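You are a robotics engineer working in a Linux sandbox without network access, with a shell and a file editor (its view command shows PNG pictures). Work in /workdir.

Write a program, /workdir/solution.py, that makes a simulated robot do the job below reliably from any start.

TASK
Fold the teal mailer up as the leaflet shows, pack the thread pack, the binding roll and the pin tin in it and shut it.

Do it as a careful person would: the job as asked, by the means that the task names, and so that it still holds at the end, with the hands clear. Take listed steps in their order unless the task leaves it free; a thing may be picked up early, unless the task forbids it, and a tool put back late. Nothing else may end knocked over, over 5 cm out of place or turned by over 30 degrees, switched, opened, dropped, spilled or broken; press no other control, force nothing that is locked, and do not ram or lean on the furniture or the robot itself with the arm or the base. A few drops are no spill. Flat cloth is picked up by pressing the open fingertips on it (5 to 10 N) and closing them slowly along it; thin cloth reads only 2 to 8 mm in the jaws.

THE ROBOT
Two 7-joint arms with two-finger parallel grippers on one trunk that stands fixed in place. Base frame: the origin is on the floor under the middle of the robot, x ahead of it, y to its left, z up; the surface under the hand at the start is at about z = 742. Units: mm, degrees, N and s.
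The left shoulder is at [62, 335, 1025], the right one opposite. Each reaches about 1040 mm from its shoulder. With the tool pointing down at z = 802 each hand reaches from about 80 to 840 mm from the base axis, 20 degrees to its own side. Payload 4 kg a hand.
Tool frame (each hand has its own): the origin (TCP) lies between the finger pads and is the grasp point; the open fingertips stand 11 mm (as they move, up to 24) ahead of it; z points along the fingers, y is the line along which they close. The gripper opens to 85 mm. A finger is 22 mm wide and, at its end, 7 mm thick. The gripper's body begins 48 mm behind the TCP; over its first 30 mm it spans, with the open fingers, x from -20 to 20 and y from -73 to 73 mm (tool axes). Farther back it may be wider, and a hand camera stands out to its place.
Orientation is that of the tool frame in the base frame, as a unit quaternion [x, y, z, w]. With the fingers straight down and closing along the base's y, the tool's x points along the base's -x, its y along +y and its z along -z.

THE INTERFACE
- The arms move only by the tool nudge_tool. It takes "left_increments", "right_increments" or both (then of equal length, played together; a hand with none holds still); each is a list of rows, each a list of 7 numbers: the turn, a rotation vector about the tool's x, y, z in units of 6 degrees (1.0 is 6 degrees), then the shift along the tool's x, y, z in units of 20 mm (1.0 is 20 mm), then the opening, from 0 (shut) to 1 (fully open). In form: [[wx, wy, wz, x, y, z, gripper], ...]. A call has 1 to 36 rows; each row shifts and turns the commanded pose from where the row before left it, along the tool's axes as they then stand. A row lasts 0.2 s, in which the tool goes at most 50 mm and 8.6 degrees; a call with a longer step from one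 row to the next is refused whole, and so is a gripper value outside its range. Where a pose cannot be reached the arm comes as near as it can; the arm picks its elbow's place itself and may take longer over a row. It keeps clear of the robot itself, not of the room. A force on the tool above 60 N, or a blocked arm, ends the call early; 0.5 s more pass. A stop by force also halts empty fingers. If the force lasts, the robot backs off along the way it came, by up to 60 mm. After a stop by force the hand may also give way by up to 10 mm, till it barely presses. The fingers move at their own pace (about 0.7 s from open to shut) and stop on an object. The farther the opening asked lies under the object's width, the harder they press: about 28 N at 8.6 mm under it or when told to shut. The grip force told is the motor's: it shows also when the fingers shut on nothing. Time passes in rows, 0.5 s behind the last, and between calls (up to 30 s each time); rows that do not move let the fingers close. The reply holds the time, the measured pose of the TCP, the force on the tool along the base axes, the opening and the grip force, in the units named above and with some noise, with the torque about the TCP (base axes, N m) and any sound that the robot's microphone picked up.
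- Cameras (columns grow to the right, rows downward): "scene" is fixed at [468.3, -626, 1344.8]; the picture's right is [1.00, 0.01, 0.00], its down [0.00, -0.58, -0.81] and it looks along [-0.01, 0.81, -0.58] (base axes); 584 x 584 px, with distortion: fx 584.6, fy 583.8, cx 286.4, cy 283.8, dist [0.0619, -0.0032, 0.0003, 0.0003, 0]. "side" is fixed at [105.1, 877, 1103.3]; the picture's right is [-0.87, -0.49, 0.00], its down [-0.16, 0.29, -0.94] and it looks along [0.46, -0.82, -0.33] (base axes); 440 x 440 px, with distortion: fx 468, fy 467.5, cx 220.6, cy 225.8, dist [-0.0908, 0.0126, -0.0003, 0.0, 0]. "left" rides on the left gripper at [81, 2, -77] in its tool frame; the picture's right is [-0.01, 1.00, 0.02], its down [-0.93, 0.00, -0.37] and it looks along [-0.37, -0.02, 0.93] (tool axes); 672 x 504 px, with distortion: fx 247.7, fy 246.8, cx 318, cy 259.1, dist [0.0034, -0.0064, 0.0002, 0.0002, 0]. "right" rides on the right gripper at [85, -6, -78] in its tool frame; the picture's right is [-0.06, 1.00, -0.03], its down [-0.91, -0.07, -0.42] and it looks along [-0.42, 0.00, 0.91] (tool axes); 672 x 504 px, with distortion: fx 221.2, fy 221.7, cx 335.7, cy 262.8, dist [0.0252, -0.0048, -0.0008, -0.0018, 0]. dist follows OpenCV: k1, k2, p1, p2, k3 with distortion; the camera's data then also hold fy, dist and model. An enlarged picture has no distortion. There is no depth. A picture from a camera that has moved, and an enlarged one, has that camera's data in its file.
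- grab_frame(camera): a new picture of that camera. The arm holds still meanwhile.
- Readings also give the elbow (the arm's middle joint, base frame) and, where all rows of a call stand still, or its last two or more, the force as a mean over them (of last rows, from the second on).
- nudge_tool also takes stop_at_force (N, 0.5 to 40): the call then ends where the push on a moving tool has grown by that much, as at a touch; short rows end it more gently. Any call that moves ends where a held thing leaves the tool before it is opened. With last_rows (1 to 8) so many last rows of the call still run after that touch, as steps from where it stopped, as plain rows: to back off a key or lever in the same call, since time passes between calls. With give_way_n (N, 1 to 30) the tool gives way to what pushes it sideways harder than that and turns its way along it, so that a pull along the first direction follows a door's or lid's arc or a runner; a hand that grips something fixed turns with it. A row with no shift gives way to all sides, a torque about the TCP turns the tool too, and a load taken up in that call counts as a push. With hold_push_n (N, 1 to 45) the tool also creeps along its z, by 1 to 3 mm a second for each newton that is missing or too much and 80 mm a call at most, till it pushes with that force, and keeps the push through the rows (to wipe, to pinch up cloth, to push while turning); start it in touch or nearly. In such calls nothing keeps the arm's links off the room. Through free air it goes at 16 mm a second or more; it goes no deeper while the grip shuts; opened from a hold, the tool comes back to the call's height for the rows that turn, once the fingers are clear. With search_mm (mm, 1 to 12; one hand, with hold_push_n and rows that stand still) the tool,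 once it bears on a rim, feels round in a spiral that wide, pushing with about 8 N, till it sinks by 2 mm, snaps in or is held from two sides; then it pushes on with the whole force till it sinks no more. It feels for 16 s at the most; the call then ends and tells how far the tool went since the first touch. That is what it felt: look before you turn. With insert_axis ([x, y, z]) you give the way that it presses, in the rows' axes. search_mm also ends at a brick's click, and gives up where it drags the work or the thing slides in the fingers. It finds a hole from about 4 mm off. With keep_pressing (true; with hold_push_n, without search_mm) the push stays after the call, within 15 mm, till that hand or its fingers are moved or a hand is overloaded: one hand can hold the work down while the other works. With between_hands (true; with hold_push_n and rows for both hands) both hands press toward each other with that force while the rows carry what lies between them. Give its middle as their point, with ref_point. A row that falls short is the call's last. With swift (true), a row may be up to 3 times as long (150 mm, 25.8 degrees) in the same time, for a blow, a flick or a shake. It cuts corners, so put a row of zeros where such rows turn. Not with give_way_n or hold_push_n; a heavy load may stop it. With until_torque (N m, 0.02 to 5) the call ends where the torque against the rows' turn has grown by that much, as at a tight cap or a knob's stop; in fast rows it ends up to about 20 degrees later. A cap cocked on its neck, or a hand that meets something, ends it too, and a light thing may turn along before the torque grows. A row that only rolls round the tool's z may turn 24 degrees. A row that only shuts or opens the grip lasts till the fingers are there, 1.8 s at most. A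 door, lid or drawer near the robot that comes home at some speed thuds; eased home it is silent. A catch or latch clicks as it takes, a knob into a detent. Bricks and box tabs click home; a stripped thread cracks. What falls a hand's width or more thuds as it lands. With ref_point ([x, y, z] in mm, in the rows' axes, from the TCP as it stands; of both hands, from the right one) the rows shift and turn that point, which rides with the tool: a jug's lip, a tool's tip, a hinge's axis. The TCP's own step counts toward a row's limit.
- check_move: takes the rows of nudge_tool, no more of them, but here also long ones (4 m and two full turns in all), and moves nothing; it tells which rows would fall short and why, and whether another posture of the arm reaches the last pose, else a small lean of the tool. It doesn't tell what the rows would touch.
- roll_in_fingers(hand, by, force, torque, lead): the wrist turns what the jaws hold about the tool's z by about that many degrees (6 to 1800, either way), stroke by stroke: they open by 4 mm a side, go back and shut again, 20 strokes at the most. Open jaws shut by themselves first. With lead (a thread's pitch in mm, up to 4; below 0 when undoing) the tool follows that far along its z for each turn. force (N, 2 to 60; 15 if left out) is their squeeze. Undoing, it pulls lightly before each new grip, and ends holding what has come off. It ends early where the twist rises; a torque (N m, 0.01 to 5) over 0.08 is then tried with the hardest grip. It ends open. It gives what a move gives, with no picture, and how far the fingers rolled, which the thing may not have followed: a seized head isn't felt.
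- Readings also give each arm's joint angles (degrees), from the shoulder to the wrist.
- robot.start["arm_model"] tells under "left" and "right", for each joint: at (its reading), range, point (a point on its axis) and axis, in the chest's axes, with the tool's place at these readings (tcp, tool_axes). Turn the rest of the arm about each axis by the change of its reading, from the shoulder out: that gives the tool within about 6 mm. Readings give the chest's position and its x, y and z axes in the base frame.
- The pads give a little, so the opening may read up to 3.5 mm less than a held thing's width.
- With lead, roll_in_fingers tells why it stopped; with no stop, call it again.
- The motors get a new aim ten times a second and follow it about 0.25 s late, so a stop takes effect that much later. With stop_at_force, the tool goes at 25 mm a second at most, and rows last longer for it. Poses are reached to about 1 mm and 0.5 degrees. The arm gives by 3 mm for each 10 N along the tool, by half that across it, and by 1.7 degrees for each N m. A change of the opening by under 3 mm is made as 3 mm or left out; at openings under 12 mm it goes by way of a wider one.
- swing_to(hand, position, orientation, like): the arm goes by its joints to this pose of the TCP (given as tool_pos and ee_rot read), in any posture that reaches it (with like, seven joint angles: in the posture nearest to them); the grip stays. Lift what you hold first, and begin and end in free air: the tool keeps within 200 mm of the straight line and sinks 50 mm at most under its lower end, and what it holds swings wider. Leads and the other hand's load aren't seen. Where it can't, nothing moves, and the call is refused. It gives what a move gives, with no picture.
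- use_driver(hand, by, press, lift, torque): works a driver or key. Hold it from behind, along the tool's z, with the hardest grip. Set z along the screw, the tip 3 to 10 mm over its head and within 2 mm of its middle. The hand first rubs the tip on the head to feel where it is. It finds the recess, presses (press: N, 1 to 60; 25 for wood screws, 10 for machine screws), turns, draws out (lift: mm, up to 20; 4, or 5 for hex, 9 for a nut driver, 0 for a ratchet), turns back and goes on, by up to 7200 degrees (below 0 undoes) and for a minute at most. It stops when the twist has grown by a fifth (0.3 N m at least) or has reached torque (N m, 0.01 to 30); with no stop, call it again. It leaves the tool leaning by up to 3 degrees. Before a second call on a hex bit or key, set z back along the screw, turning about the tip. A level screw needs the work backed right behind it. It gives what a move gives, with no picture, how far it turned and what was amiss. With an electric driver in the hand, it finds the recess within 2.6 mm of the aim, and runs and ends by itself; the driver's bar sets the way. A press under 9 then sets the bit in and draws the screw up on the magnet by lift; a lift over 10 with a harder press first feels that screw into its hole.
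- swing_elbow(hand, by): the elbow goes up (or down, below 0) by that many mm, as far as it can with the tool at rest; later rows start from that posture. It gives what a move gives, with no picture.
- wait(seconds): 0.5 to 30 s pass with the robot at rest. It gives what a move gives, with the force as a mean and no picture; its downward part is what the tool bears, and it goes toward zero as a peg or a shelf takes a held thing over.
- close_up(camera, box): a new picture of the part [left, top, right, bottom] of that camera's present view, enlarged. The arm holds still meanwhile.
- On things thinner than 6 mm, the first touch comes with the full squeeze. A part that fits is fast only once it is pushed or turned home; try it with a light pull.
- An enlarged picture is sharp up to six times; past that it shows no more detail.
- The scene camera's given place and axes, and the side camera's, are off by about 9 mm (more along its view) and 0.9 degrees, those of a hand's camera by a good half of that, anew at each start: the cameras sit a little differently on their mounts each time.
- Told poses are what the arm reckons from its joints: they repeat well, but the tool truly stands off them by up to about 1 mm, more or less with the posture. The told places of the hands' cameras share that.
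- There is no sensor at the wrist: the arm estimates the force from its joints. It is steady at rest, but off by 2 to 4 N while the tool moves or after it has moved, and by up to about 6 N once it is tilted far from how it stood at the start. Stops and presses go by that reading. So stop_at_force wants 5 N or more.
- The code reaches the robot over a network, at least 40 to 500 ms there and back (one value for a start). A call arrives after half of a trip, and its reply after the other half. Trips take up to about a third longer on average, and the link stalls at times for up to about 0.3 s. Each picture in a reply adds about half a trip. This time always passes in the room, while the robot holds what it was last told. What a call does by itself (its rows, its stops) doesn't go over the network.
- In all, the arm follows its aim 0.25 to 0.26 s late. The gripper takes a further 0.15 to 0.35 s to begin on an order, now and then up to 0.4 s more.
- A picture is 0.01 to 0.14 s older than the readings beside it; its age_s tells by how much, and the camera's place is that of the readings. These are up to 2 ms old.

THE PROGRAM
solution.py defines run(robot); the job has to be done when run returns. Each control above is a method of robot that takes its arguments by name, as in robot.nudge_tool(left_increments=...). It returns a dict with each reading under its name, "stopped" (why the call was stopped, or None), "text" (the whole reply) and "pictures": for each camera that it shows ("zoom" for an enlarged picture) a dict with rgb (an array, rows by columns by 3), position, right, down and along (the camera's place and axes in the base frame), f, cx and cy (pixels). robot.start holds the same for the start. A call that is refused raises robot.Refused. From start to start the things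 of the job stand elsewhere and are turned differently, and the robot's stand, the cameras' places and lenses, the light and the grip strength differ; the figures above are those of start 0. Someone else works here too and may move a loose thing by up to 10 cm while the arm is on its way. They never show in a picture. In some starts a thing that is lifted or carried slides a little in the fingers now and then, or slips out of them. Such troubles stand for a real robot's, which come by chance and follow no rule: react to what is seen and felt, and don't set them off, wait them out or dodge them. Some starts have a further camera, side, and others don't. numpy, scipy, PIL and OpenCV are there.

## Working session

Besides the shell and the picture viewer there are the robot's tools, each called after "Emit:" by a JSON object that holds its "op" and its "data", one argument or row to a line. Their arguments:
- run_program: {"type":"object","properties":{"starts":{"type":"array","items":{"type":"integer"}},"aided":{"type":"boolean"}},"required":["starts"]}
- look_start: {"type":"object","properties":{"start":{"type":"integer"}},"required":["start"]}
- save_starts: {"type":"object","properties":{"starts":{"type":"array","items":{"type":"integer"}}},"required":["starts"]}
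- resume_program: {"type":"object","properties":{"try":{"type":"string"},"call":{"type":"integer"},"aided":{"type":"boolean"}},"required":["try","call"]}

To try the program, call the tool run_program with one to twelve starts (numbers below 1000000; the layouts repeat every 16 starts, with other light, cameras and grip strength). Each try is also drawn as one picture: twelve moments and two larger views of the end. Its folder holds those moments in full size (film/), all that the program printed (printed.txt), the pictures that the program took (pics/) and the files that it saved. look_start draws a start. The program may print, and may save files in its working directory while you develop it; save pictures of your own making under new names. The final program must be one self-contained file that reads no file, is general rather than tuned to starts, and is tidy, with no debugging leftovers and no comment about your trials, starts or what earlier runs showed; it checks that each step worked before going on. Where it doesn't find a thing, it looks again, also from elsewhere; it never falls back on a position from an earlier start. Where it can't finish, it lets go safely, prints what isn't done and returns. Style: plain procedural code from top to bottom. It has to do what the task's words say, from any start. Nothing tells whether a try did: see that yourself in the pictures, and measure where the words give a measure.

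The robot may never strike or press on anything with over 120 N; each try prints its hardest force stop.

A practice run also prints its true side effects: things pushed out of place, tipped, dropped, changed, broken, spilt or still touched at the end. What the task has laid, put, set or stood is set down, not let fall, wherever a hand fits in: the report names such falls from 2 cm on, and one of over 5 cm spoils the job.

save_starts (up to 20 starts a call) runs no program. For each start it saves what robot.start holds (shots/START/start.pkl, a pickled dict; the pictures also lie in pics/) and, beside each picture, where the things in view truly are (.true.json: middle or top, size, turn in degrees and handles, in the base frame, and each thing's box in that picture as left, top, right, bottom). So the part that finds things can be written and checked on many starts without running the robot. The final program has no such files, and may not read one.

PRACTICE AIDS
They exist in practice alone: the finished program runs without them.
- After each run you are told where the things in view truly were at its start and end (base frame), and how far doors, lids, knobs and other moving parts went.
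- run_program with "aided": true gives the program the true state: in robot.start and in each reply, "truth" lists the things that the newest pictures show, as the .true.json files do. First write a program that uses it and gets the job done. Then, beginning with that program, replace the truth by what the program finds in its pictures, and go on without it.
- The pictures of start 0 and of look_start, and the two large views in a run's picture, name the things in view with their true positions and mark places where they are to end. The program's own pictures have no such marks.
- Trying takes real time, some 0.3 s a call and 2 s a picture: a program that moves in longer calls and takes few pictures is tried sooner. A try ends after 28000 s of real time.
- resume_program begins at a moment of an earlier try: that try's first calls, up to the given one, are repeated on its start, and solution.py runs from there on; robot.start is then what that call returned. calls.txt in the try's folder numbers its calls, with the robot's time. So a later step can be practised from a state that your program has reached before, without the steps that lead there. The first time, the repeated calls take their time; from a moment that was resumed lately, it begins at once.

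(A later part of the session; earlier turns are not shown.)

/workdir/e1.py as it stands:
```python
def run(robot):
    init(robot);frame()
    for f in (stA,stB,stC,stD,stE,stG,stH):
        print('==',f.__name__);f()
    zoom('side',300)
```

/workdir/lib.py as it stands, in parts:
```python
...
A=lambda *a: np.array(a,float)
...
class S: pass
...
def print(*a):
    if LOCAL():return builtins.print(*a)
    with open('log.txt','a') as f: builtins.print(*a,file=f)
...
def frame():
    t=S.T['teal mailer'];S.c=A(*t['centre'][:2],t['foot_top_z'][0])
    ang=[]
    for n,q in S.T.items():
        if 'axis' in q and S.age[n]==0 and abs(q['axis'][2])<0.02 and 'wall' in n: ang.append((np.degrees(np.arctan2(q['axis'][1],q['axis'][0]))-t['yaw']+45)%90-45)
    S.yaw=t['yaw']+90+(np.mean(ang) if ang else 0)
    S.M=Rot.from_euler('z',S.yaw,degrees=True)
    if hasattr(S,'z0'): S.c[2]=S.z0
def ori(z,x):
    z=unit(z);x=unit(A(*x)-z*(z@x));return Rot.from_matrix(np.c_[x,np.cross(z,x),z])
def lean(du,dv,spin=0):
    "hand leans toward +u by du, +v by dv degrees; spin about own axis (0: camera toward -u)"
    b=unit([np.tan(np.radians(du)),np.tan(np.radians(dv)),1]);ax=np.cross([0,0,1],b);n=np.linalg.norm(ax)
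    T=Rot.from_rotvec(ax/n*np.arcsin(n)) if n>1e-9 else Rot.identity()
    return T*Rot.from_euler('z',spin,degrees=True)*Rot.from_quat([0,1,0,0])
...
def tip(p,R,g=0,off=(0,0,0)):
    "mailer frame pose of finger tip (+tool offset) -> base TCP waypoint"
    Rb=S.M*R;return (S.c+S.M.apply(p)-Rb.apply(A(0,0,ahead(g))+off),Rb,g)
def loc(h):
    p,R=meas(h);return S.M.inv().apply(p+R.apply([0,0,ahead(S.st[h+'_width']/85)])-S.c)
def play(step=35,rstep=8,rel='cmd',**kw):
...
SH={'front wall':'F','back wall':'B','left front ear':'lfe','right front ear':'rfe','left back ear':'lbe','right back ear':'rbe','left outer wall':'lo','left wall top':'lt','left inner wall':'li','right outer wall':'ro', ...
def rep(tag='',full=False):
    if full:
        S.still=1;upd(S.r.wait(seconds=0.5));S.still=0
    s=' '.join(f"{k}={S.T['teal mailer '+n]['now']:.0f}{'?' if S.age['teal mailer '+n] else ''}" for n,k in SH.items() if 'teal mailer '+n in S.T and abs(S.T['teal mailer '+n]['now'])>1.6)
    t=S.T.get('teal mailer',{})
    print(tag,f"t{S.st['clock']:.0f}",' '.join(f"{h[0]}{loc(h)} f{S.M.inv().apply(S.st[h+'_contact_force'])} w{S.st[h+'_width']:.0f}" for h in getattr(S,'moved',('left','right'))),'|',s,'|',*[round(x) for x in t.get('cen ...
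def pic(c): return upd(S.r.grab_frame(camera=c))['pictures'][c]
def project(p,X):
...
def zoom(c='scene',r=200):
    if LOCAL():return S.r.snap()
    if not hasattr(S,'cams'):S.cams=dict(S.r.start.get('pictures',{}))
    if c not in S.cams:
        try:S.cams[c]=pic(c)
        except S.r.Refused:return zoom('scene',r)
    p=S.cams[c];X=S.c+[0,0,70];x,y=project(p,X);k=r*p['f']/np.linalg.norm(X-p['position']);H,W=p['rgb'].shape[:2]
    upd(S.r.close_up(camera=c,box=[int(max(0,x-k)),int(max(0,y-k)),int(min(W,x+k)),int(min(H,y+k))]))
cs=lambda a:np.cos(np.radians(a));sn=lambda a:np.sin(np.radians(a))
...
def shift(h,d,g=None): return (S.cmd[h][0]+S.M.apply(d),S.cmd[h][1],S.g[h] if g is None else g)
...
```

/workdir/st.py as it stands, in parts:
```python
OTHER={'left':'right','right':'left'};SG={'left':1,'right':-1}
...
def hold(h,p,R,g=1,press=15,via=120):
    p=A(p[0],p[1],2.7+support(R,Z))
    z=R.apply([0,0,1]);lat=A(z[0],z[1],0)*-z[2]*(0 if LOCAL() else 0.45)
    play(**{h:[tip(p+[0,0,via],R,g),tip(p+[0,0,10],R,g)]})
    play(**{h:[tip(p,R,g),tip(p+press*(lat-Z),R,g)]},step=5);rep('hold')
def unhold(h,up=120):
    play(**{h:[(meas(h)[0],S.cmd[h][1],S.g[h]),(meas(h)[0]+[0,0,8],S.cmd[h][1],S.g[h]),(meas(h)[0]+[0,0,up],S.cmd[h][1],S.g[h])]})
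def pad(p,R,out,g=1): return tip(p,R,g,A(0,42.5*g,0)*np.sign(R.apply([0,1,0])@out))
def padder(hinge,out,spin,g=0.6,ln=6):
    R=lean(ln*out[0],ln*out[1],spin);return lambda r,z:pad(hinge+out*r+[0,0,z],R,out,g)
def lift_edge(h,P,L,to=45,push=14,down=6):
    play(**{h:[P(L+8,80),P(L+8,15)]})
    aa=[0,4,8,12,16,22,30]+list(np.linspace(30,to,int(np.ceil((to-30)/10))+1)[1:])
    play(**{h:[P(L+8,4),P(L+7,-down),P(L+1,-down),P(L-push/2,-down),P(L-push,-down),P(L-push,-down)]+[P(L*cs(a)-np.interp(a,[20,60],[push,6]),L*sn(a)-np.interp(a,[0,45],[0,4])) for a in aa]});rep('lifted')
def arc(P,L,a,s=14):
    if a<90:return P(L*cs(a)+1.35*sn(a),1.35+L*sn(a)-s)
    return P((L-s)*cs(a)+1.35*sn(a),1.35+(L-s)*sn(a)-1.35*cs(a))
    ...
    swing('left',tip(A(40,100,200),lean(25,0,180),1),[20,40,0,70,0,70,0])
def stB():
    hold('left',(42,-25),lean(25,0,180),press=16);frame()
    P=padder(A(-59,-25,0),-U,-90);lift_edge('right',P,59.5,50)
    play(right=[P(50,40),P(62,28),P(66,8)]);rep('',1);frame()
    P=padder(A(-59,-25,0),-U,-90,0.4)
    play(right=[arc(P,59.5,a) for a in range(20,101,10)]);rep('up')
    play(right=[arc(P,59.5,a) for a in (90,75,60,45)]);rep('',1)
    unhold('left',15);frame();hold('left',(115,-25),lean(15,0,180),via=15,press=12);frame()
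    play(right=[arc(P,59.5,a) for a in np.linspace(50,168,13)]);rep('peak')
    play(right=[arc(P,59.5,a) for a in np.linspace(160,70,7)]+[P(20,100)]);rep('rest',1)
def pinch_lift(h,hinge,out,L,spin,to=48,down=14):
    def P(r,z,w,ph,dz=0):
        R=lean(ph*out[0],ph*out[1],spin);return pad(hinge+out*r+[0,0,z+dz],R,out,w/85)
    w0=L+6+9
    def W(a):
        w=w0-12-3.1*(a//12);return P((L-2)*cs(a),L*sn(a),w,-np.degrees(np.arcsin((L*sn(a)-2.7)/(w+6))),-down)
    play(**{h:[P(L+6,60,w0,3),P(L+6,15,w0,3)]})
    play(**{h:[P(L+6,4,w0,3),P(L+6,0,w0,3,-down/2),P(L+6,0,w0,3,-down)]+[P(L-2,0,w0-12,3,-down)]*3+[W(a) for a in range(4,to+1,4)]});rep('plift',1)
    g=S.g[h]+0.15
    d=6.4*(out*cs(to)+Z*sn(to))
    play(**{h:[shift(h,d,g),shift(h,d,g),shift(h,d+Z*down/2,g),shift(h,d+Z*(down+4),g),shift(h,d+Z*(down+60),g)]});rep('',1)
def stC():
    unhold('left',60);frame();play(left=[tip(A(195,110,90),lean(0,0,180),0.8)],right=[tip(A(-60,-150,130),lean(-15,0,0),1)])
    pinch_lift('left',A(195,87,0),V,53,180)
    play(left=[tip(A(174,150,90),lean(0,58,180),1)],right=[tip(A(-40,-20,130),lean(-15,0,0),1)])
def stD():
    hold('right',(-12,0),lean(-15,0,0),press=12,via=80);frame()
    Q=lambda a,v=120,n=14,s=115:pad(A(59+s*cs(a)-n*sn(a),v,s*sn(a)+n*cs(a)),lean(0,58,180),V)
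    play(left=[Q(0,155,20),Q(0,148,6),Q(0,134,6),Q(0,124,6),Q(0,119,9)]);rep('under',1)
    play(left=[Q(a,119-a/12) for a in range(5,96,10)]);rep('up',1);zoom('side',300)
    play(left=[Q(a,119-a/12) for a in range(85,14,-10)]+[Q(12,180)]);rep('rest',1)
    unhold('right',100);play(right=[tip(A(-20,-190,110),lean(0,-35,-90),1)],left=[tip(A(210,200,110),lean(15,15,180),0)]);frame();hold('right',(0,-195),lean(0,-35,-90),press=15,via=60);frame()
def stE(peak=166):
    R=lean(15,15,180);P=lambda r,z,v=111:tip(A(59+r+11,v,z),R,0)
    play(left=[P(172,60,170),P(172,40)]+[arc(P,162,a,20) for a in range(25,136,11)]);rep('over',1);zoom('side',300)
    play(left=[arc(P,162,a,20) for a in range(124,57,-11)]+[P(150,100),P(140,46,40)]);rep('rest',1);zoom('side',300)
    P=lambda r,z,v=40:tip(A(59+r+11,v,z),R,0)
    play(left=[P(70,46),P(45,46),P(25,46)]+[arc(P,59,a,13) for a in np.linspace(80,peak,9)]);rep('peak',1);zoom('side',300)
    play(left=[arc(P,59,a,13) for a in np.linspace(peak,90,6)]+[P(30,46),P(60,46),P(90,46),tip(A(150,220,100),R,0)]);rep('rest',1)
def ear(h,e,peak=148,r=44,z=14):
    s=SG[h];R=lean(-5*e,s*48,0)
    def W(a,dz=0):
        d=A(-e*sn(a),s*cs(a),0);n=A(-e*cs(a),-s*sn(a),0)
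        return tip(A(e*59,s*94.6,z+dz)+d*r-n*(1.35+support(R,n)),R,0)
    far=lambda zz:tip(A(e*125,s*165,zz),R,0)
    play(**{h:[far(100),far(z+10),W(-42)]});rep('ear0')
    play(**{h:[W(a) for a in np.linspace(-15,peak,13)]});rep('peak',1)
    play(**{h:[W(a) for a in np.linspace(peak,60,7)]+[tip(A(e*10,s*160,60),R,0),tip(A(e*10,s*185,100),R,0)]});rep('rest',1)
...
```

```bash
cd /workdir && cut -c1-230 runs/017_start9/*/log.txt runs/017_start9/log.txt 2>/dev/null | head -30; echo; cut -c1-260 runs/017_start4/*/log.txt runs/017_start4/log.txt 2>/dev/null
```

```text
== stA
swing right [ 0.2  0.1 -0.6] [27.4, 29.6, -29.3, 91.0, 15.6, 63.8, 29.4] None
swing left [ 0.2 -0.3  0.1] [6.3, 40.8, -7.9, 72.0, -0.4, 91.9, -13.4] None
== stB
hold t20 l[ 42.  -25.4   6.5] f[-4.2  3.5 29.7] w86 |  | 437 127 735 -90 0
lifted t26 r[-74.4 -24.3  43.2] f[-11.4   0.4   2.1] w53 | F=27 B=5 | 444 126 740 -90 5
 t29 r[-100.1  -24.7   11.6] f[0.  0.2 2.7] w51 | F=11 | 444 126 735 -90 0
up t32 r[-35.8 -25.2  48.3] f[-2.4  1.1  1.7] w34 | F=13 | 444 126 735 -90 0
 t35 r[-85.7 -25.3  31.8] f[1.9 1.2 0.5] w34 | F=13 | 443 126 735 -90 0
hold t40 l[114.5 -25.6   4.6] f[-8.8  2.1 20.4] w86 | F=13 | 443 127 735 -90 0
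peak t44 r[  2.3 -24.7  14. ] f[-0.8  2.1  3.6] w34 | F=13 | 443 126 735 -90 0
rest t48 r[-62.4 -24.9 101.9] f[0.5 0.2 0.3] w34 | F=13 | 443 126 735 -90 0
== stC
   ! ['stopped in row 12 (left hand): the held thing left the tool; the commanded pose is now the measured one']
plift t60 l[197.2 107.6   3.4] f[0.  0.5 4. ] w51 | F=13 | 444 132 735 -90 0
 t63 l[197.  111.   82.7] f[ 0.2  1.9 -0.1] w56 | F=13 | 444 132 735 -90 0
== stD
hold t70 r[-11.9   0.    4.7] f[-3.9 -3.2 22.9] w86 | F=13 | 444 132 735 -90 0
under t73 l[175.7 100.9  44.3] f[-1.   3.5  2.1] w86 | F=13 | 445 131 735 -90 0
up t78 l[ 35.2  87.5 147.5] f[-1.9 -2.9  2.2] w85 | F=13 | 445 131 735 -90 0
rest t83 l[169.  156.9  72.1] f[-1.  -2.7  2.2] w85 | F=13 | 445 131 735 -90 0
hold t93 r[  -0.5 -195.7    7.8] f[-4.  -7.6 37.2] w86 | F=13 | 445 131 735 -90 0
== stE
over t98 l[-28.9 110.3 101.3] f[-0.8  0.8  0.5] w0 | F=13 | 445 131 735 -90 0
rest t103 l[210.   39.1  44.6] f[-1.  -0.5 -0.6] w0 | F=13? | 445 131 735 -90 0
peak t109 l[25.8 39.  12.8] f[-2.5 -0.5  0.1] w0 | F=13 | 445 131 735 -90 0
rest t115 l[150.3 218.2  98.5] f[-3.1 -3.9 -0.2] w0 | F=13 | 445 131 735 -90 0
== stG
ear0 t123 l[ 98.  117.6  12.3] f[-2.4 -2.8  2.1] w0 | F=13? | 445 131 735 -90 0
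peak t128 l[24.7 62.5 12.9] f[-2.3 -2.2 -0.3] w0 | F=13? | 445 131 735 -90 0

== stA
swing right [ 0.4  0.3 -0.4] [45.7, 34.3, -20.4, 77.7, 11.8, 70.1, 23.8] None
swing left [-0.1 -0.   0. ] [1.3, 32.8, 2.8, 83.6, -1.2, 88.7, 1.3] None
== stB
hold t19 l[ 41.8 -25.3   6.5] f[-6.6  1.4 32.3] w86 |  | 395 230 749 -90 0
lifted t25 r[-69.9 -24.1  44.1] f[-7.   2.8  0.7] w52 | F=47 | 398 230 750 -90 1
 t27 r[-100.3  -25.2   11.5] f[0.4 2.3 0.2] w51 | F=20 | 398 230 749 -90 0
up t30 r[-39.2 -24.2  50.1] f[-4.   2.1  2.1] w35 | F=94 | 398 230 749 -90 0
 t32 r[-85.6 -25.3  31.8] f[0.  0.7 1.1] w34 | F=45 | 398 230 749 -90 0
hold t36 l[115.6 -25.    4.4] f[-3.2  1.  21.6] w86 | F=45 | 398 230 749 -90 0
peak t40 r[ -1.6 -23.7  30.3] f[-9.3 -6.2 22.6] w37 | F=144 rfe=-13 | 398 230 749 -90 0
rest t44 r[-62.6 -25.3 102.2] f[0.1 0.7 0.4] w35 | F=76 lfe=-4 rfe=-4 | 398 230 749 -90 0
== stC
   ! ['stopped in row 17 (left hand): the held thing left the tool; the commanded pose is now the measured one']
plift t55 l[195.7 107.2   9.8] f[3.  0.8 5.6] w50 | F=75 lfe=-4? rfe=-4 lw=11 | 399 232 749 -89 0
 t58 l[195.7 110.1  88. ] f[0.2 0.7 0.8] w56 | F=75 lfe=-4? rfe=-4 lw=11 | 398 231 749 -90 0
== stD
hold t64 r[-12.3   0.9   4.8] f[-3.8 -4.3 16.3] w86 | F=75 lfe=-4 rfe=-4 lw=11 | 399 232 749 -90 0
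under t66 l[173.4  95.7  44. ] f[-4.2 -1.6 -0.3] w85 | F=75 lfe=-4 rfe=-4 lw=18 | 399 232 749 -90 0
up t70 l[ 34.9  87.7 148.6] f[-2.6 -0.8  1.4] w85 | F=75 B=5 lfe=-4 rfe=-4 lw=18? | 399 232 749 -90 0
rest t74 l[168.1 156.7  72.3] f[-5.4 -1.3 -0.3] w85 | F=75 B=5 lfe=-4 rfe=-4 lw=22 | 399 232 749 -90 0
hold t82 r[  -0.6 -195.2    8.1] f[-4.  -9.5 34.4] w86 | F=75 B=5 lfe=-4? rfe=-4 lid=-2? lw=22 | 399 233 749 -90 0
== stE
over t87 l[-29.5 110.7 101.6] f[-3.3  0.2  1.2] w0 | F=75 B=5? lfe=-4 rfe=-4 lid=-2? lw=22? | 399 233 749 -90 0
rest t91 l[210.6  38.9  45.1] f[-2.8 -0.4  1.6] w0 | F=75? B=5 lfe=-4? rfe=-4 lid=-2 lw=22 | 399 233 749 -90 0
peak t96 l[26.2 39.  13.2] f[-1.7 -0.2  1.9] w0 | F=75 B=5 lfe=-4 rfe=-4 lid=-2? lw=22? | 399 233 749 -90 0
rest t100 l[150.3 218.8  98.4] f[-0.8  1.2  0.4] w0 | F=75 B=5? lfe=-4? rfe=-4 lid=-2? lw=22 | 399 233 749 -90 0
== stG
ear0 t108 l[ 97.9 117.6  12.7] f[-3.5 -0.7 -0.1] w0 | F=75? B=5 lfe=-4? rfe=-4 lid=-2? lw=22 | 399 233 749 -90 0
peak t112 l[25.  62.7 12.6] f[-3.9  0.7 -0.2] w0 | F=75? B=5 lfe=-4 rfe=-4 lid=-2? lw=22? | 399 233 749 -90 0
rest t116 l[ 10.2 183.6  97.9] f[-1.  -0.4  2.9] w0 | F=75? B=5? lfe=-4 rfe=-4 lid=-2? lw=22? | 399 233 749 -90 0
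ear0 t118 l[-96.7 117.5  11.9] f[-3.4 -1.7  0.8] w0 | F=75 B=5? lfe=-4 rfe=-4 lid=-2? lw=22? | 399 233 749 -90 0
peak t123 l[-24.5  63.3  12.4] f[-4.4 -0.2  1.3] w0 | F=71 B=5? lfe=143 rfe=-4 lid=-2? lw=22? | 400 233 749 -90 0
rest t126 l[-10.  183.9  97.4] f[-4.5 -0.9  1.9] w0 | F=71? B=5? lfe=77 rfe=-4 lid=-2? lw=22? | 400 233 749 -90 0
== stH
hold t132 l[  1.  191.2   4.2] f[-7.8 -0.4 38.7] w86 | F=71? B=5? lfe=77 rfe=-4 lid=-2? lw=22 | 400 233 749 -90 0
ear0 t139 r[  97.3 -120.1   13.3] f[-0.1  0.4  1.5] w0 | F=71? B=5 lfe=77 rfe=-4? lid=-2? lw=22? | 400 233 749 -90 0
peak t143 r[ 23.7 -65.2  13.6] f[0.5 2.9 0.1] w0 | F=71? B=5 lfe=77 rfe=-4 lid=-2? lw=22? | 400 233 749 -90 0
rest t147 r[   8.9 -186.    99.3] f[0.3 2.7 0.8] w0 | F=71? B=5? lfe=77 rfe=-4 lid=-2? lw=22 | 400 233 749 -90 0
ear0 t150 r[ -98.8 -119.3   13.9] f[ 0.2  1.1 -0.1] w0 | F=71 B=5? lfe=77 rfe=-4 lid=-2? lw=22? | 400 233 749 -90 0
peak t154 r[-25.3 -65.1  13.8] f[-0.2  0.7  0.6] w0 | F=71 B=5? lfe=77 rfe=141 lid=-2? lw=22? | 400 233 749 -90 0
rest t158 r[ -10.8 -186.    99.2] f[1.3 2.  1.5] w0 | F=71? B=5? lfe=77 rfe=76 lid=-2? lw=22 | 400 233 749 -90 0
```

```bash
cd /workdir
python3 - <<'E'
s=open('st.py').read()
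a=s.index("def stB(");b=s.index("def ear(")
s=s[:a]+'''def stB():
    hold('left',(14,-25),lean(32,0,180),press=16);frame()
    P=padder(A(-59,-25,0),-U,-90);lift_edge('right',P,59.5,62)
    play(right=[P(36,47),P(52,32),P(64,12)]);rep('',1);frame()
    P=padder(A(-59,-25,0),-U,-90,0.3)
    play(right=[P(64,4)]+[arc(P,59.5,a,np.interp(a,[15,60,90],[15,10,13])) for a in range(15,96,10)]);rep('up')
    play(right=[arc(P,59.5,a) for a in (85,70,55,40)]);rep('',1)
    unhold('left',15);frame();hold('left',(115,-25),lean(15,0,180),via=15,press=12);frame()
    P=padder(A(-59,-25,0),-U,-90,0.4)
    play(right=[arc(P,59.5,a) for a in np.linspace(45,168,13)]);rep('peak')
    play(right=[arc(P,59.5,a) for a in np.linspace(160,65,7)]+[P(25,90)]);rep('rest',1)
def rolled(wp,v,a):
    "base waypoint rolled about the mailer's line (v,z=0)"
    Q=Rot.from_rotvec(S.M.apply(U)*np.radians(a));o=S.c+S.M.apply([0,v,0])
    return (o+Q.apply(wp[0]-o),Q*wp[1],wp[2])
def jaw(a,v,n=0,s=118,g=0.6,ln=58):
    N=A(-sn(a),0,cs(a));z=-A(0,sn(ln),cs(ln));R=ori(z,np.cross(N,z))
    return pad(A(59+s*cs(a),v,s*sn(a))+n*N,R,-N,g)
def stC():
    unhold('left',60);frame()
    R=lean(-8,0,-90);G=lambda s,g:tip(A(-59-s*sn(8),-40,1.35+s*cs(8)),R,g)
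    play(left=[tip(A(174,150,90),lean(10,30,180),0.6),jaw(0,160,40),jaw(0,152,9)],right=[G(90,0.5),G(33,0.5),G(33,0)]);rep('grip',1)
    play(right=[rolled(G(33,0),-160,a) for a in (2,4,7)]);rep('rolled',1);zoom('side',300)
    play(left=[jaw(0,135,9),jaw(0,118,9)]);rep('under',1)
    play(right=[rolled(G(33,0),-160,a) for a in (5,3)]+[rolled(G(33,0.5),-160,3)]*2+[G(110,0.5)]);rep('down',1)
    play(right=[tip(A(-12,-20,125),lean(-15,0,0),1)])
def stD():
    hold('right',(-12,-20),lean(-15,0,0),press=12,via=80);rep('',1);frame()
    J=lambda a:jaw(a,np.interp(a,[0,60],[118,100]),np.interp(a,[0,30],[9,0]))
    play(left=[J(a) for a in range(5,96,10)]);rep('up',1);zoom('side',300)
    play(left=[J(a) for a in range(85,24,-10)]);rep('rest',1)
    unhold('right',100);play(right=[tip(A(-20,-190,110),lean(0,-35,-90),1)]);frame();hold('right',(0,-195),lean(0,-35,-90),press=15,via=60);frame()
    play(left=[J(a) for a in range(35,136,10)]);rep('over',1);zoom('side',300)
    play(left=[J(a) for a in range(125,50,-10)]+[jaw(55,180)]);rep('rest',1)
def stE(peak=166):
    R=lean(15,15,180);P=lambda r,z,v=40:tip(A(59+r+11,v,z),R,0)
    play(left=[P(130,90,200),P(140,46,40)]);rep('',1);frame()
    play(left=[P(70,46),P(45,46),P(25,46)]+[arc(P,59,a,13) for a in np.linspace(80,peak,9)]);rep('peak',1);zoom('side',300)
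    play(left=[arc(P,59,a,13) for a in np.linspace(peak,90,6)]+[P(30,46),P(60,46),P(90,46),tip(A(150,220,100),R,0)]);rep('rest',1)
'''+s[b:]
open('st.py','w').write(s)
E
./loc - 'r.view=(120,15);stA();stB();save("B");stC();r.snap();stD();save("D");stE();r.snap();save("E")' | cut -c1-200
```

```text
swing right [ 0.  0. -0.] [0, 0, 0, 0, 0, 0, 0] None
swing left [ 0.  0. -0.] [0, 0, 0, 0, 0, 0, 0] None
hold t4 l[ 14.  -25.    8.3] f[-0.3 -0.  32.8] w86 |  | 437 127 735 -90 0
lifted t10 r[-59.2 -25.1  54.8] f[-7.1 -0.1  7.5] w51 | F=60 | 441 127 735 -90 0
 t12 r[-97.6 -25.   14.7] f[ 0. -0.  0.] w51 | F=22 | 441 127 735 -90 0
up t14 r[-45.1 -25.   50.9] f[-2.9 -0.1  3.7] w26 | F=93 | 441 127 735 -90 0
 t16 r[-92.8 -25.   26.9] f[ 0. -0.  0.] w26 | F=47 | 441 127 735 -90 0
hold t20 l[115.  -25.    5.3] f[-0.3 -0.  24.3] w85 | F=47 | 441 127 736 -90 0
   ! ['left front ear/left outer wall 14', 'base/left front ear 182', 'base/right front ear 182', 'right front ear/right outer wall 14']
peak t23 r[ -1.7 -25.   25.5] f[-7.1  0.  24.4] w34 | F=152 lfe=-31 rfe=-31 | 441 127 735 -90 0
   ! ['base/left front ear 182', 'base/right front ear 182']
rest t26 r[-67.1 -25.   91.8] f[-0.  0. -0.] w34 | F=90 lfe=-18 rfe=-18 | 441 127 736 -90 0
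grip t30 l[177.  138.5  30.6] f[0. 0. 0.] w51 r[-63.5 -40.   33.8] f[ 0.1  0.  -0.2] w2 | F=82 lfe=-18 rfe=-18 | 441 127 736 -90 0
rolled t32 r[-63.6 -45.1  48.2] f[-0.   0.  -0.3] w2 | F=81 lfe=-18 rfe=-18 ro=3 | 441 125 753 -90 6
under t33 l[177.  104.5  30.6] f[ 0.  0. -0.] w51 | F=81 lfe=-18 rfe=-18 ro=2 | 441 125 753 -90 6
down t36 r[-74.3 -40.  110.3] f[ 0. -0. -0.] w42 | F=83 lfe=-18 rfe=-18 ro=2 lw=4 | 441 126 741 -90 2
hold t42 r[-11.7 -20.    5.4] f[ 0.8 -0.1 24.5] w85 | F=83 B=5 lfe=-18 rfe=-18 lid=2 lw=7 | 441 126 735 -90 0
 t42 r[-11.7 -20.    5.4] f[ 0.8 -0.1 24.4] w85 | F=83 B=5 lfe=-18 rfe=-18 lid=2 lw=7 | 441 126 735 -90 0
up t47 l[ 23.8 102.1 116.3] f[1.  2.4 0.8] w51 | F=83 B=75 lfe=-18 rfe=-18 lid=13 lw=75 | 441 125 735 -91 0
rest t51 l[153.   98.7  70.2] f[-0. -0.  0.] w51 | F=83 B=25 lfe=-18 rfe=-18 lw=36 | 441 125 735 -91 0
hold t58 r[   0.  -195.1    8.3] f[ 0.   0.2 29.7] w86 | F=83 B=25 lfe=-18 rfe=-18 lw=36 | 441 125 735 -91 0
   ! ['right back ear/right outer wall 1']
over t63 l[-43.6 109.7  69.8] f[0.6 2.  0.6] w51 | F=83 B=119 lfe=-18 rfe=-18 lid=12 lw=65 | 439 124 736 -90 0
   ! ['right back ear/right outer wall 1']
rest t68 l[104.8 173.1 107.7] f[-0. -0.  0.] w51 | F=83 B=48 lfe=-18 rfe=-18 lw=35 | 440 124 735 -91 0
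   ! ['tuck flap/left_palm 23', 'right back ear/right outer wall 19', 'tuck flap/left_lump 4']
 t72 l[210.5  41.   46.8] f[1.4 2.5 1.5] w-0 | F=83 B=67 lfe=-18 rfe=-18 lo=-2 rt=3 lid=-19 lw=35 tk=-28 | 441 122 751 -91 6
   ! ['tuck flap/left_lump 27', 'right back ear/right outer wall 16', 'lid/left_lump 1', 'base/left back ear 137', 'base/right back ear 137', 'left back ear/left outer wall 16']
peak t76 l[29.7 42.  23.7] f[ 8.7  3.9 20.9] w-0 | F=85 B=143 lfe=-18 rfe=-18 lbe=-30 rbe=-30 lid=-18 lw=35 tk=-22 | 431 118 735 -89 0
   ! ['base/left back ear 133', 'base/right back ear 133', 'tuck flap/left_lump 0']
rest t80 l[150. 220. 100.] f[ 0. -0. -0.] w-0 | F=85 B=76 lfe=-18 rfe=-18 lbe=-17 rbe=-17 lid=-20 lw=35 tk=-22 | 430 118 736 -89 0
```

```bash
cd /workdir && sed -i 's/for a in (2,4,7)\]/for a in (2,5,8.5)]/; s/jaw(0,118,9)\]/jaw(0,112,9)]/; s/np.interp(a,\[0,60\],\[118,100\])/np.interp(a,[0,60],[112,114])/; s/range(5,96,10)\]);rep(.up.,1)/range(10,101,10)]);rep("up",1)/' st.py && ./loc B 'r.view=(120,15);stC();r.snap();stD();save("D");stE();r.snap();save("E")' | cut -c1-200
```

```text
grip t30 l[177.  138.5  30.6] f[0. 0. 0.] w51 r[-63.5 -40.   33.8] f[ 0.1  0.  -0.2] w2 | F=82 lfe=-18 rfe=-18 | 441 127 736 -90 0
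rolled t32 r[-63.6 -46.4  51.2] f[-0.   0.  -0.3] w2 | F=81 lfe=-18 rfe=-18 ro=3 | 441 124 758 -90 8
under t33 l[177.   98.5  30.6] f[ 0.  0. -0.] w51 | F=81 lfe=-18 rfe=-18 ro=3 | 441 124 757 -90 7
down t36 r[-74.3 -40.  110.3] f[ 0. -0. -0.] w42 | F=83 lfe=-18 rfe=-18 ro=2 lw=4 | 441 126 742 -90 3
hold t42 r[-11.6 -20.    5.3] f[ 1.  -0.1 24.4] w85 | F=83 B=6 lfe=-18 rfe=-18 lid=2 lw=8 | 442 125 735 -91 0
 t42 r[-11.6 -20.    5.3] f[ 1.  -0.1 24.4] w85 | F=83 B=6 lfe=-18 rfe=-18 lid=2 lw=8 | 442 125 735 -91 0
up t47 l[ 13.9 117.1 112.8] f[ 1.2  2.3 -0.4] w51 | F=83 B=90 lfe=-18 rfe=-18 lid=11 lw=25 | 442 125 735 -91 0
rest t51 l[153.  101.   70.2] f[-0.  0.  0.] w51 | F=83 B=37 lfe=-18 rfe=-18 lw=10 | 441 125 735 -91 0
hold t58 r[   0.  -195.1    8.3] f[ 0.   0.2 29.7] w86 | F=83 B=37 lfe=-18 rfe=-18 lw=10 | 441 125 735 -91 0
   ! ['right back ear/right outer wall 4', 'left back ear/left outer wall 4', 'base/left back ear 6', 'base/right back ear 6']
over t64 l[-43.5 122.8  69.9] f[0.7 0.  0.9] w51 | F=83 B=125 lfe=-18 rfe=-18 lid=12 lw=14 | 437 125 735 -90 0
   ! ['base/left back ear 5', 'base/right back ear 5', 'left back ear/left outer wall 3', 'right back ear/right outer wall 3']
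rest t68 l[104.8 173.1 107.7] f[-0. -0.  0.] w51 | F=83 B=62 lfe=-18 rfe=-18 lw=10 | 437 125 735 -89 0
 t72 l[210.  40.  46.] f[-0.  0.  0.] w0 | F=83 B=62 lfe=-18 rfe=-18 lw=10 | 437 125 735 -89 0
   ! ['tuck flap/left_lump 1', 'lid/left_lump 3', 'base/left back ear 191', 'base/right back ear 191', 'left back ear/left outer wall 16', 'right back ear/right outer wall 16']
peak t76 l[29.5 40.3 25.4] f[ 8.3  0.6 24.3] w-0 | F=83 B=148 lfe=-18 rfe=-18 lbe=-31 rbe=-31 lid=2 lw=10 | 435 125 735 -89 0
   ! ['base/left back ear 187', 'base/right back ear 187']
rest t80 l[150. 220. 100.] f[ 0. -0. -0.] w-0 | F=83 B=84 lfe=-18 rfe=-18 lbe=-18 rbe=-18 lid=2 lw=10 | 434 125 735 -89 0
```

```bash
cd /workdir && cat >> st.py <<'E'
def side(h,G,v0,roll):
    s=SG[h];o=OTHER[h];out=A(0,s,0)
    I=lambda v,z,ln,w=0:pad(A(-3,s*v,z),lean(0,s*ln,0),-out,w/85)
    play(**{h:[I(240,70,48),I(235,8,48)],o:[rolled(G,s*v0,s*a) for a in(roll/3,roll)]});rep('rolled',1)
    play(**{h:[I(220,8,48),I(207,8,48)]})
    play(**{o:[rolled(G,s*v0,s*roll/2),G]});rep('down',1)
    play(**{h:[I(98+r*cs(a)+8*sn(a),r*sn(a),np.interp(a,[50,90],[48,12])) for a,r in zip(np.linspace(10,90,9),np.linspace(109,100,9))]});rep('up',1);zoom('side',200)
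    play(**{h:[I(95,97,8,10),I(82,89,4,25),I(72,78,0,40),I(66,64,0,40)]});rep('over',1);zoom('side',200)
    play(**{h:[I(66,z,0,36) for z in(55,45,35)]+[I(70,22,0,31)]});rep('in',1);zoom('side',200)
    for w in(22,15,11):
        play(**{h:[I(100-w,22,0,w)]*2});rep(w,1)
    G=I(94.5,22,0,0);play(**{h:[G,G]});rep('shut',1);zoom('side',200)
    return G
def stI():
    unhold('left',100);frame()
    R=lean(0,0,-90);G=lambda s,g:tip(A(-59,-50,1.35+s),R,g)
    play(left=[tip(A(0,220,100),lean(0,30,-60),0)]*2+[tip(A(0,240,100),lean(0,48,0),0)]*3,right=[tip(A(-59,-150,130),R,0.5),G(100,0.5),G(33,0.5),G(33,0),G(33,0)]);rep('grip',1);frame()
    S.G=side('left',G(33,0),-160,6)
def stJ():
    play(right=[shift('right',[0,0,0],0.3)]*2+[shift('right',[0,0,80],0.3),tip(A(0,-220,110),lean(0,-30,-45),0)]);rep('',1);frame()
    side('right',S.cmd['left']+(0,),-99,7.2)
    play(**{h:[shift(h,[0,0,0],0.3)]*2+[shift(h,[0,0,100],0.3)] for h in SG});rep('end',1)
E
./loc E 'r.view=(180,25);stG();stH();save("H")' >/dev/null;  ./loc H 'r.view=(180,25);stI();stJ();r.snap();save("J")' | cut -c1-250
```

```text
grip t138 l[ -0. 240. 100.] f[ 0.  0. -0.] w-0 r[-59.  -50.   34.2] f[ 0.1  0.  -0.2] w2 | F=90 B=81 lfe=86 rfe=86 lbe=87 rbe=87 lw=10 | 434 125 736 -89 0
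rolled t140 l[ -3. 235.   8.] f[-0.  0.  0.] w0 r[-59.  -54.2  45.5] f[-0.   0.  -0.2] w2 | F=87 B=80 lfe=86 rfe=86 lbe=87 rbe=87 ro=4 lw=10 | 434 124 749 -88 6
   ! ['left inner wall/left_fol-1 0']
   ! ['left inner wall/left_fol-1 1']
down t142 r[-59.  -50.2  34.2] f[-0.1 -0.5 -0.1] w2 | F=90 B=80 lfe=86 rfe=86 lbe=87 rbe=87 lo=11 lt=6 li=5 lw=10 | 434 125 736 -89 0
   ! ['left inner wall/left_fol-1 1', 'left front ear/left outer wall 1']
up t146 l[ -3.  106.4 100.6] f[0.  0.9 1.3] w-0 | F=90 B=80 lfe=89 rfe=86 lbe=88 rbe=87 lo=83 lt=10 li=8 lw=10 | 434 125 736 -89 0
   ! ['left back ear/left wall top 4', 'left front ear/left outer wall 0']
over t147 l[-3.  86.1 65.1] f[0.  0.3 2.3] w40 | F=90 B=80 lfe=89 rfe=86 lbe=95 rbe=87 lo=90 lt=71 li=17 lw=10 | 434 125 736 -89 0
   ! ['left back ear/left wall top 6', 'left back ear/left inner wall 6', 'left front ear/left outer wall 3', 'left back ear/left outer wall 0']
in t149 l[-3.  85.2 23.1] f[ 0.  -0.5  2.3] w31 | F=90 B=84 lfe=89 rfe=86 lbe=89 rbe=87 lo=88 lt=92 li=60 lw=10 | 434 125 736 -89 0
   ! ['left back ear/left outer wall 0', 'left back ear/left wall top 1']
22 t151 l[-3.  89.  22.9] f[0.  0.  1.8] w22 | F=90 B=84 lfe=89 rfe=86 lbe=89 rbe=87 lo=89 lt=88 li=74 lw=10 | 434 125 736 -89 0
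15 t152 l[-3.  92.4 22.6] f[0.1 0.  1.2] w15 | F=90 B=84 lfe=89 rfe=86 lbe=89 rbe=87 lo=89 lt=87 li=86 lw=10 | 434 125 736 -89 0
   ! ['click', 'left front ear/left inner wall 1']
11 t154 l[-3.  94.4 22.3] f[ 0.1 -0.2  0.7] w11 | F=90 B=84 lfe=89 rfe=86 lbe=89 rbe=87 lo=89 lt=89 li=89 lw=10 | 434 125 736 -89 0
   ! ['left front ear/left inner wall 0', 'left back ear/left wall top 3', 'left back ear/left outer wall 1']
shut t155 l[-3.  94.5 22.3] f[0.  0.2 1.1] w9 | F=90 B=85 lfe=89 rfe=86 lbe=89 rbe=87 lo=90 lt=91 li=89 lw=10 | 434 125 736 -89 0
   ! ['left back ear/left wall top 1', 'left front ear/left inner wall 3', 'left back ear/left outer wall 1', 'left back ear/left inner wall 2']
 t158 r[  -0. -220.  110.] f[-0.  0.  0.] w-0 | F=90 B=85 lfe=89 rfe=86 lbe=89 rbe=87 lo=89 lt=91 li=90 lw=10 | 435 124 735 -89 0
   ! ['left front ear/left inner wall 3', 'left back ear/left outer wall 1', 'left back ear/left inner wall 3']
rolled t161 l[-3.2 98.3 21.8] f[-0.  -0.  -0.4] w9 r[  -3. -235.    8.] f[ 0. -0.  0.] w0 | F=90 B=85 lfe=89 rfe=86 lbe=89 rbe=87 lo=89 lt=90 li=91 lw=10 | 434 126 746 -89 6
   ! ['left front ear/left inner wall 3', 'left back ear/left inner wall 2', 'left back ear/left outer wall 0', 'right inner wall/right_fol1 0']
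   ! ['left front ear/left inner wall 2', 'left back ear/left inner wall 2', 'right inner wall/right_fol1 1', 'left front ear/left outer wall 0', 'left back ear/left wall top 2']
down t163 l[-3.2 95.8 21.7] f[-0.   0.7 -0.1] w9 | F=90 B=84 lfe=89 rfe=86 lbe=89 rbe=87 lo=89 lt=90 li=91 ro=11 rt=6 ri=5 lw=10 | 434 125 736 -89 0
   ! ['right inner wall/right_fol1 1', 'left front ear/left outer wall 2', 'left front ear/left inner wall 3', 'left back ear/left wall top 2', 'left back ear/left inner wall 3', 'left back ear/left outer wall 1']
up t167 r[  -3.  -106.4  100.6] f[ 0.  -0.9  1.2] w-0 | F=89 B=85 lfe=89 rfe=89 lbe=89 rbe=88 lo=90 lt=91 li=90 ro=82 rt=10 ri=8 lw=10 | 434 125 736 -89 0
   ! ['right front ear/right outer wall 0', 'right back ear/right outer wall 0']
over t169 r[ -3.  -86.1  65. ] f[ 0.  -0.2  2.1] w40 | F=89 B=85 lfe=89 rfe=89 lbe=89 rbe=89 lo=89 lt=90 li=91 ro=90 rt=72 ri=16 lw=10 | 434 125 736 -89 0
   ! ['left front ear/left inner wall 1', 'right front ear/right outer wall 1', 'right back ear/right wall top 9', 'right back ear/right outer wall 2', 'left back ear/left inner wall 0']
in t171 r[ -3.  -85.2  23.1] f[0.  0.6 2.3] w31 | F=89 B=86 lfe=89 rfe=89 lbe=89 rbe=89 lo=89 lt=90 li=91 ro=90 rt=102 ri=49 lw=10 | 434 124 736 -89 0
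   ! ['left front ear/left inner wall 1', 'left back ear/left inner wall 1', 'right back ear/right wall top 3', 'right back ear/right outer wall 1']
22 t172 r[ -3.  -88.9  22.6] f[0.  0.1 1.3] w22 | F=89 B=86 lfe=89 rfe=89 lbe=89 rbe=89 lo=89 lt=90 li=91 ro=89 rt=99 ri=62 lw=10 | 434 124 736 -89 0
   ! ['left front ear/left inner wall 1', 'left back ear/left inner wall 1']
15 t173 r[ -3.  -92.4  22.4] f[0.  0.1 0.9] w15 | F=89 B=86 lfe=89 rfe=89 lbe=89 rbe=89 lo=89 lt=90 li=91 ro=89 rt=98 ri=74 lw=10 | 434 124 736 -89 0
   ! ['left front ear/left inner wall 1', 'base/right inner wall 2', 'left back ear/left inner wall 1']
11 t175 r[ -3.  -94.2  22.3] f[0.  0.4 0.7] w11 | F=89 B=86 lfe=89 rfe=89 lbe=89 rbe=89 lo=89 lt=90 li=91 ro=90 rt=95 ri=83 lw=10 | 434 124 736 -89 0
   ! ['click', 'base/right inner wall 1', 'left front ear/left inner wall 1', 'left back ear/left inner wall 0']
shut t176 r[ -3.  -94.6  22.1] f[ 0.  -0.3  0.7] w9 | F=89 B=86 lfe=89 rfe=89 lbe=89 rbe=89 lo=89 lt=90 li=91 ro=90 rt=91 ri=89 lw=10 | 434 125 736 -89 0
   ! ['left front ear/left inner wall 1', 'right front ear/right inner wall 1', 'left back ear/left inner wall 1', 'right back ear/right inner wall 1']
end t178 l[ -3.2  95.5 122.2] f[-0. -0. -0.] w25 r[ -3.  -94.5 122.2] f[-0.  0. -0.] w25 | F=89 B=86 lfe=89 rfe=89 lbe=89 rbe=89 lo=89 lt=89 li=89 ro=89 rt=89 ri=89 lw=10 | 434 125 735 -89 0
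```

```bash
cd /workdir && sed -i 's/stG,stH)/stG,stH,stI,stJ)/' e1.py && python3 - <<'E'
s=open('/workdir/lib.py').read()
a=s.index("    s=' '.join(f\"{k}=");b=s.index("def pic(")
s=s[:a]+'''    if not hasattr(S,'shown'):S.shown={}
    now={k:S.T['teal mailer '+n]['now'] for n,k in SH.items() if 'teal mailer '+n in S.T}
    t=S.T.get('teal mailer',{});now.update(x=t['centre'][0],y=t['centre'][1],yaw=t['yaw'],tilt=t.get('tilt',0))
    ch={k:v for k,v in now.items() if abs(v-S.shown.get(k,0))>1.4};S.shown.update(ch)
    i=lambda v:','.join(f'{x:.0f}' for x in v+0.01)
    print(tag,f"t{S.st['clock']:.0f}",' '.join(f"{h[0]}[{i(loc(h))}] f[{i(S.M.inv().apply(S.st[h+'_contact_force']))}] w{S.st[h+'_width']:.0f}" for h in getattr(S,'moved',('left','right'))),'|',*[f'{k}={v:.0f}' for k,v in ch.items()])
'''+s[b:]
open('/workdir/lib.py','w').write(s)
E
./mk st.py e1.py
```

```text
(no output)
```

Emit:
{"op": "run_program", "data": {
  "starts": [9,4],
  "aided": true
}}

```text
start 9: the program ran to its end; ended at 287 s after 131 calls; force stops 0; side effects: kit right side is still touched; kit right inner is still touched; kit front is still touched; picture: runs/018_start9/film.png
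truly, at the start (base frame, mm): teal mailer middle [437.0, 127.0, 735.0], turned -90.0 degrees; thread pack middle [554.0, -288.0, 750.0], turned -147.0 degrees; teal mailer inside top [441.0, 127.0, 737.0], turned -90.0 degrees; binding roll middle [571.0, -364.0, 752.0], turned -133.0 degrees; pin tin middle [522.0, -218.0, 748.0], turned -62.0 degrees; teal mailer back wall middle [526.0, 128.0, 735.0], turned to -0.0 degrees (shut 90.0, open 0.0); teal mailer right back ear middle [524.0, 7.0, 735.0], turned to 0.0 degrees (shut 90.0, open 0.0); order tray middle [567.0, -289.0, 740.0], turned -164.0 degrees; teal mailer lid middle [612.0, 128.0, 735.0], turned to -0.0 degrees (shut 90.0, open 0.0); teal mailer right lid wing middle [614.0, 19.0, 735.0], turned to 0.0 degrees (shut 90.0, open 0.0); teal mailer right outer wall middle [437.0, -1.0, 735.0], turned to -0.0 degrees (shut 90.0, open 0.0); teal mailer right wall top middle [437.0, -34.0, 735.0], turned to 0.0 degrees (shut 90.0, open 0.0); teal mailer tuck flap middle [696.0, 128.0, 735.0], turned to -0.0 degrees (shut 90.0, open 0.0); teal mailer left back ear middle [524.0, 249.0, 735.0], turned to 0.0 degrees (shut 90.0, open 0.0); teal mailer right inner wall middle [437.0, -66.0, 735.0], turned to 0.0 degrees (shut 90.0, open 0.0); teal mailer left lid wing middle [613.0, 237.0, 735.0], turned to 0.0 degrees (shut 90.0, open 0.0)
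truly, at the end (base frame, mm): teal mailer middle [364.0, 98.0, 813.0], turned -74.0 degrees; thread pack middle [554.0, -288.0, 750.0], turned -147.0 degrees; teal mailer inside top [367.0, 98.0, 810.0], turned -74.0 degrees; binding roll middle [571.0, -364.0, 752.0], turned -133.0 degrees; pin tin middle [522.0, -218.0, 748.0], turned -62.0 degrees; teal mailer right front ear middle [409.0, 24.0, 877.0], turned to 88.7 degrees (shut 90.0, open 0.0); teal mailer right wall top middle [448.0, 24.0, 849.0], turned to 47.1 degrees (shut 90.0, open 0.0); teal mailer right inner wall middle [426.0, 41.0, 840.0], turned to 87.8 degrees (shut 90.0, open 0.0); teal mailer right outer wall middle [419.0, 13.0, 842.0], turned to 86.1 degrees (shut 90.0, open 0.0); teal mailer right back ear middle [430.0, 13.0, 806.0], turned to 88.7 degrees (shut 90.0, open 0.0); teal mailer left inner wall middle [395.0, 221.0, 803.0], turned to 70.5 degrees (shut 90.0, open 0.0); teal mailer left front ear middle [356.0, 206.0, 834.0], turned to 80.3 degrees (shut 90.0, open 0.0); teal mailer front wall middle [374.0, 116.0, 880.0], turned to 81.3 degrees (shut 90.0, open 0.0); teal mailer left wall top middle [374.0, 240.0, 794.0], turned to 32.3 degrees (shut 90.0, open 0.0); teal mailer left outer wall middle [354.0, 214.0, 792.0], turned to 52.1 degrees (shut 90.0, open 0.0); teal mailer right lid wing middle [522.0, 22.0, 789.0], turned to 1.1 degrees (shut 90.0, open 0.0)
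truly, parts that move: teal mailer back wall turns from 90 (shut) to 0 (open) degrees: -0 at the start, -0.1 to 146.2 on the way, 82.2 at the end; teal mailer right back ear turns from 90 (shut) to 0 (open) degrees: 0 at the start, -20.4 to 142.7 on the way, 88.7 at the end; teal mailer lid turns from 90 (shut) to 0 (open) degrees: -0 at the start, -0 to 7.8 on the way, 0.6 at the end; teal mailer right lid wing turns from 90 (shut) to 0 (open) degrees: 0 at the start, 0 to 1.1 on the way, 1.1 at the end; teal mailer right outer wall turns from 90 (shut) to 0 (open) degrees: -0 at the start, -0 to 90.4 on the way, 86.1 at the end; teal mailer right wall top turns from 90 (shut) to 0 (open) degrees: 0 at the start, -0.2 to 70.6 on the way, 47.1 at the end; teal mailer tuck flap turns from 90 (shut) to 0 (open) degrees: -0 at the start, -0 to -0 on the way, 0 at the end; teal mailer left back ear turns from 90 (shut) to 0 (open) degrees: 0 at the start, -20.4 to 143.1 on the way, 90 at the end

start 4: the program ran to its end; ended at 243 s after 131 calls; force stops 1, the hardest at 61 N; side effects: none; picture: runs/018_start4/film.png
truly, at the start (base frame, mm): teal mailer middle [395.0, 230.0, 749.0], turned -90.0 degrees; thread pack middle [518.0, -163.0, 765.0], turned 132.0 degrees; teal mailer inside top [399.0, 230.0, 751.0], turned -90.0 degrees; binding roll middle [540.0, -265.0, 766.0], turned 70.0 degrees; pin tin middle [510.0, -61.0, 761.0], turned -174.0 degrees; teal mailer back wall middle [483.0, 231.0, 749.0], turned to -0.0 degrees (shut 90.0, open 0.0); teal mailer lid middle [570.0, 232.0, 749.0], turned to -0.0 degrees (shut 90.0, open 0.0); teal mailer left back ear middle [481.0, 352.0, 749.0], turned to 0.0 degrees (shut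 90.0, open 0.0); teal mailer right back ear middle [483.0, 110.0, 749.0], turned to 0.0 degrees (shut 90.0, open 0.0); teal mailer left lid wing middle [571.0, 340.0, 749.0], turned to 0.0 degrees (shut 90.0, open 0.0); teal mailer right lid wing middle [572.0, 123.0, 749.0], turned to 0.0 degrees (shut 90.0, open 0.0); teal mailer left outer wall middle [394.0, 358.0, 749.0], turned to -0.0 degrees (shut 90.0, open 0.0); order tray middle [530.0, -163.0, 754.0], turned -166.0 degrees; teal mailer right outer wall middle [395.0, 102.0, 749.0], turned to -0.0 degrees (shut 90.0, open 0.0); teal mailer tuck flap middle [653.0, 232.0, 749.0], turned to -0.0 degrees (shut 90.0, open 0.0); teal mailer left wall top middle [394.0, 391.0, 749.0], turned to 0.0 degrees (shut 90.0, open 0.0)
truly, at the end (base frame, mm): teal mailer middle [401.0, 254.0, 749.0], turned -86.0 degrees; thread pack middle [518.0, -163.0, 765.0], turned 132.0 degrees; teal mailer inside top [405.0, 255.0, 751.0], turned -86.0 degrees; binding roll middle [540.0, -265.0, 766.0], turned 70.0 degrees; pin tin middle [510.0, -61.0, 761.0], turned -174.0 degrees; teal mailer right inner wall middle [409.0, 144.0, 820.0], turned to 62.9 degrees (shut 90.0, open 0.0); teal mailer left inner wall middle [394.0, 372.0, 822.0], turned to 58.8 degrees (shut 90.0, open 0.0); teal mailer left lid wing middle [483.0, 368.0, 863.0], turned to 13.4 degrees (shut 90.0, open 0.0); teal mailer right wall top middle [410.0, 121.0, 800.0], turned to 28.0 degrees (shut 90.0, open 0.0); teal mailer right lid wing middle [501.0, 152.0, 862.0], turned to 1.1 degrees (shut 90.0, open 0.0); teal mailer right front ear middle [367.0, 151.0, 783.0], turned to 77.7 degrees (shut 90.0, open 0.0); teal mailer left wall top middle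 [392.0, 391.0, 798.0], turned to 25.3 degrees (shut 90.0, open 0.0); teal mailer lid middle [494.0, 260.0, 861.0], turned to -0.4 degrees (shut 90.0, open 0.0); teal mailer left back ear middle [437.0, 358.0, 783.0], turned to 77.1 degrees (shut 90.0, open 0.0); teal mailer right outer wall middle [409.0, 139.0, 773.0], turned to 53.3 degrees (shut 90.0, open 0.0); teal mailer right back ear middle [451.0, 156.0, 783.0], turned to 76.0 degrees (shut 90.0, open 0.0)
truly, parts that move: teal mailer back wall turns from 90 (shut) to 0 (open) degrees: -0 at the start, -0 to 145.3 on the way, 72.3 at the end; teal mailer lid turns from 90 (shut) to 0 (open) degrees: -0 at the start, -0.4 to 7.8 on the way, -0.4 at the end; teal mailer left back ear turns from 90 (shut) to 0 (open) degrees: 0 at the start, -17.2 to 140.9 on the way, 77.1 at the end; teal mailer right back ear turns from 90 (shut) to 0 (open) degrees: 0 at the start, -17.2 to 142.2 on the way, 76 at the end; teal mailer left lid wing turns from 90 (shut) to 0 (open) degrees: 0 at the start, 0 to 27.5 on the way, 13.4 at the end; teal mailer right lid wing turns from 90 (shut) to 0 (open) degrees: 0 at the start, 0 to 1.2 on the way, 1.1 at the end; teal mailer left outer wall turns from 90 (shut) to 0 (open) degrees: -0 at the start, -0 to 90.4 on the way, 90.1 at the end; teal mailer right outer wall turns from 90 (shut) to 0 (open) degrees: -0 at the start, -0 to 96.1 on the way, 53.3 at the end
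```

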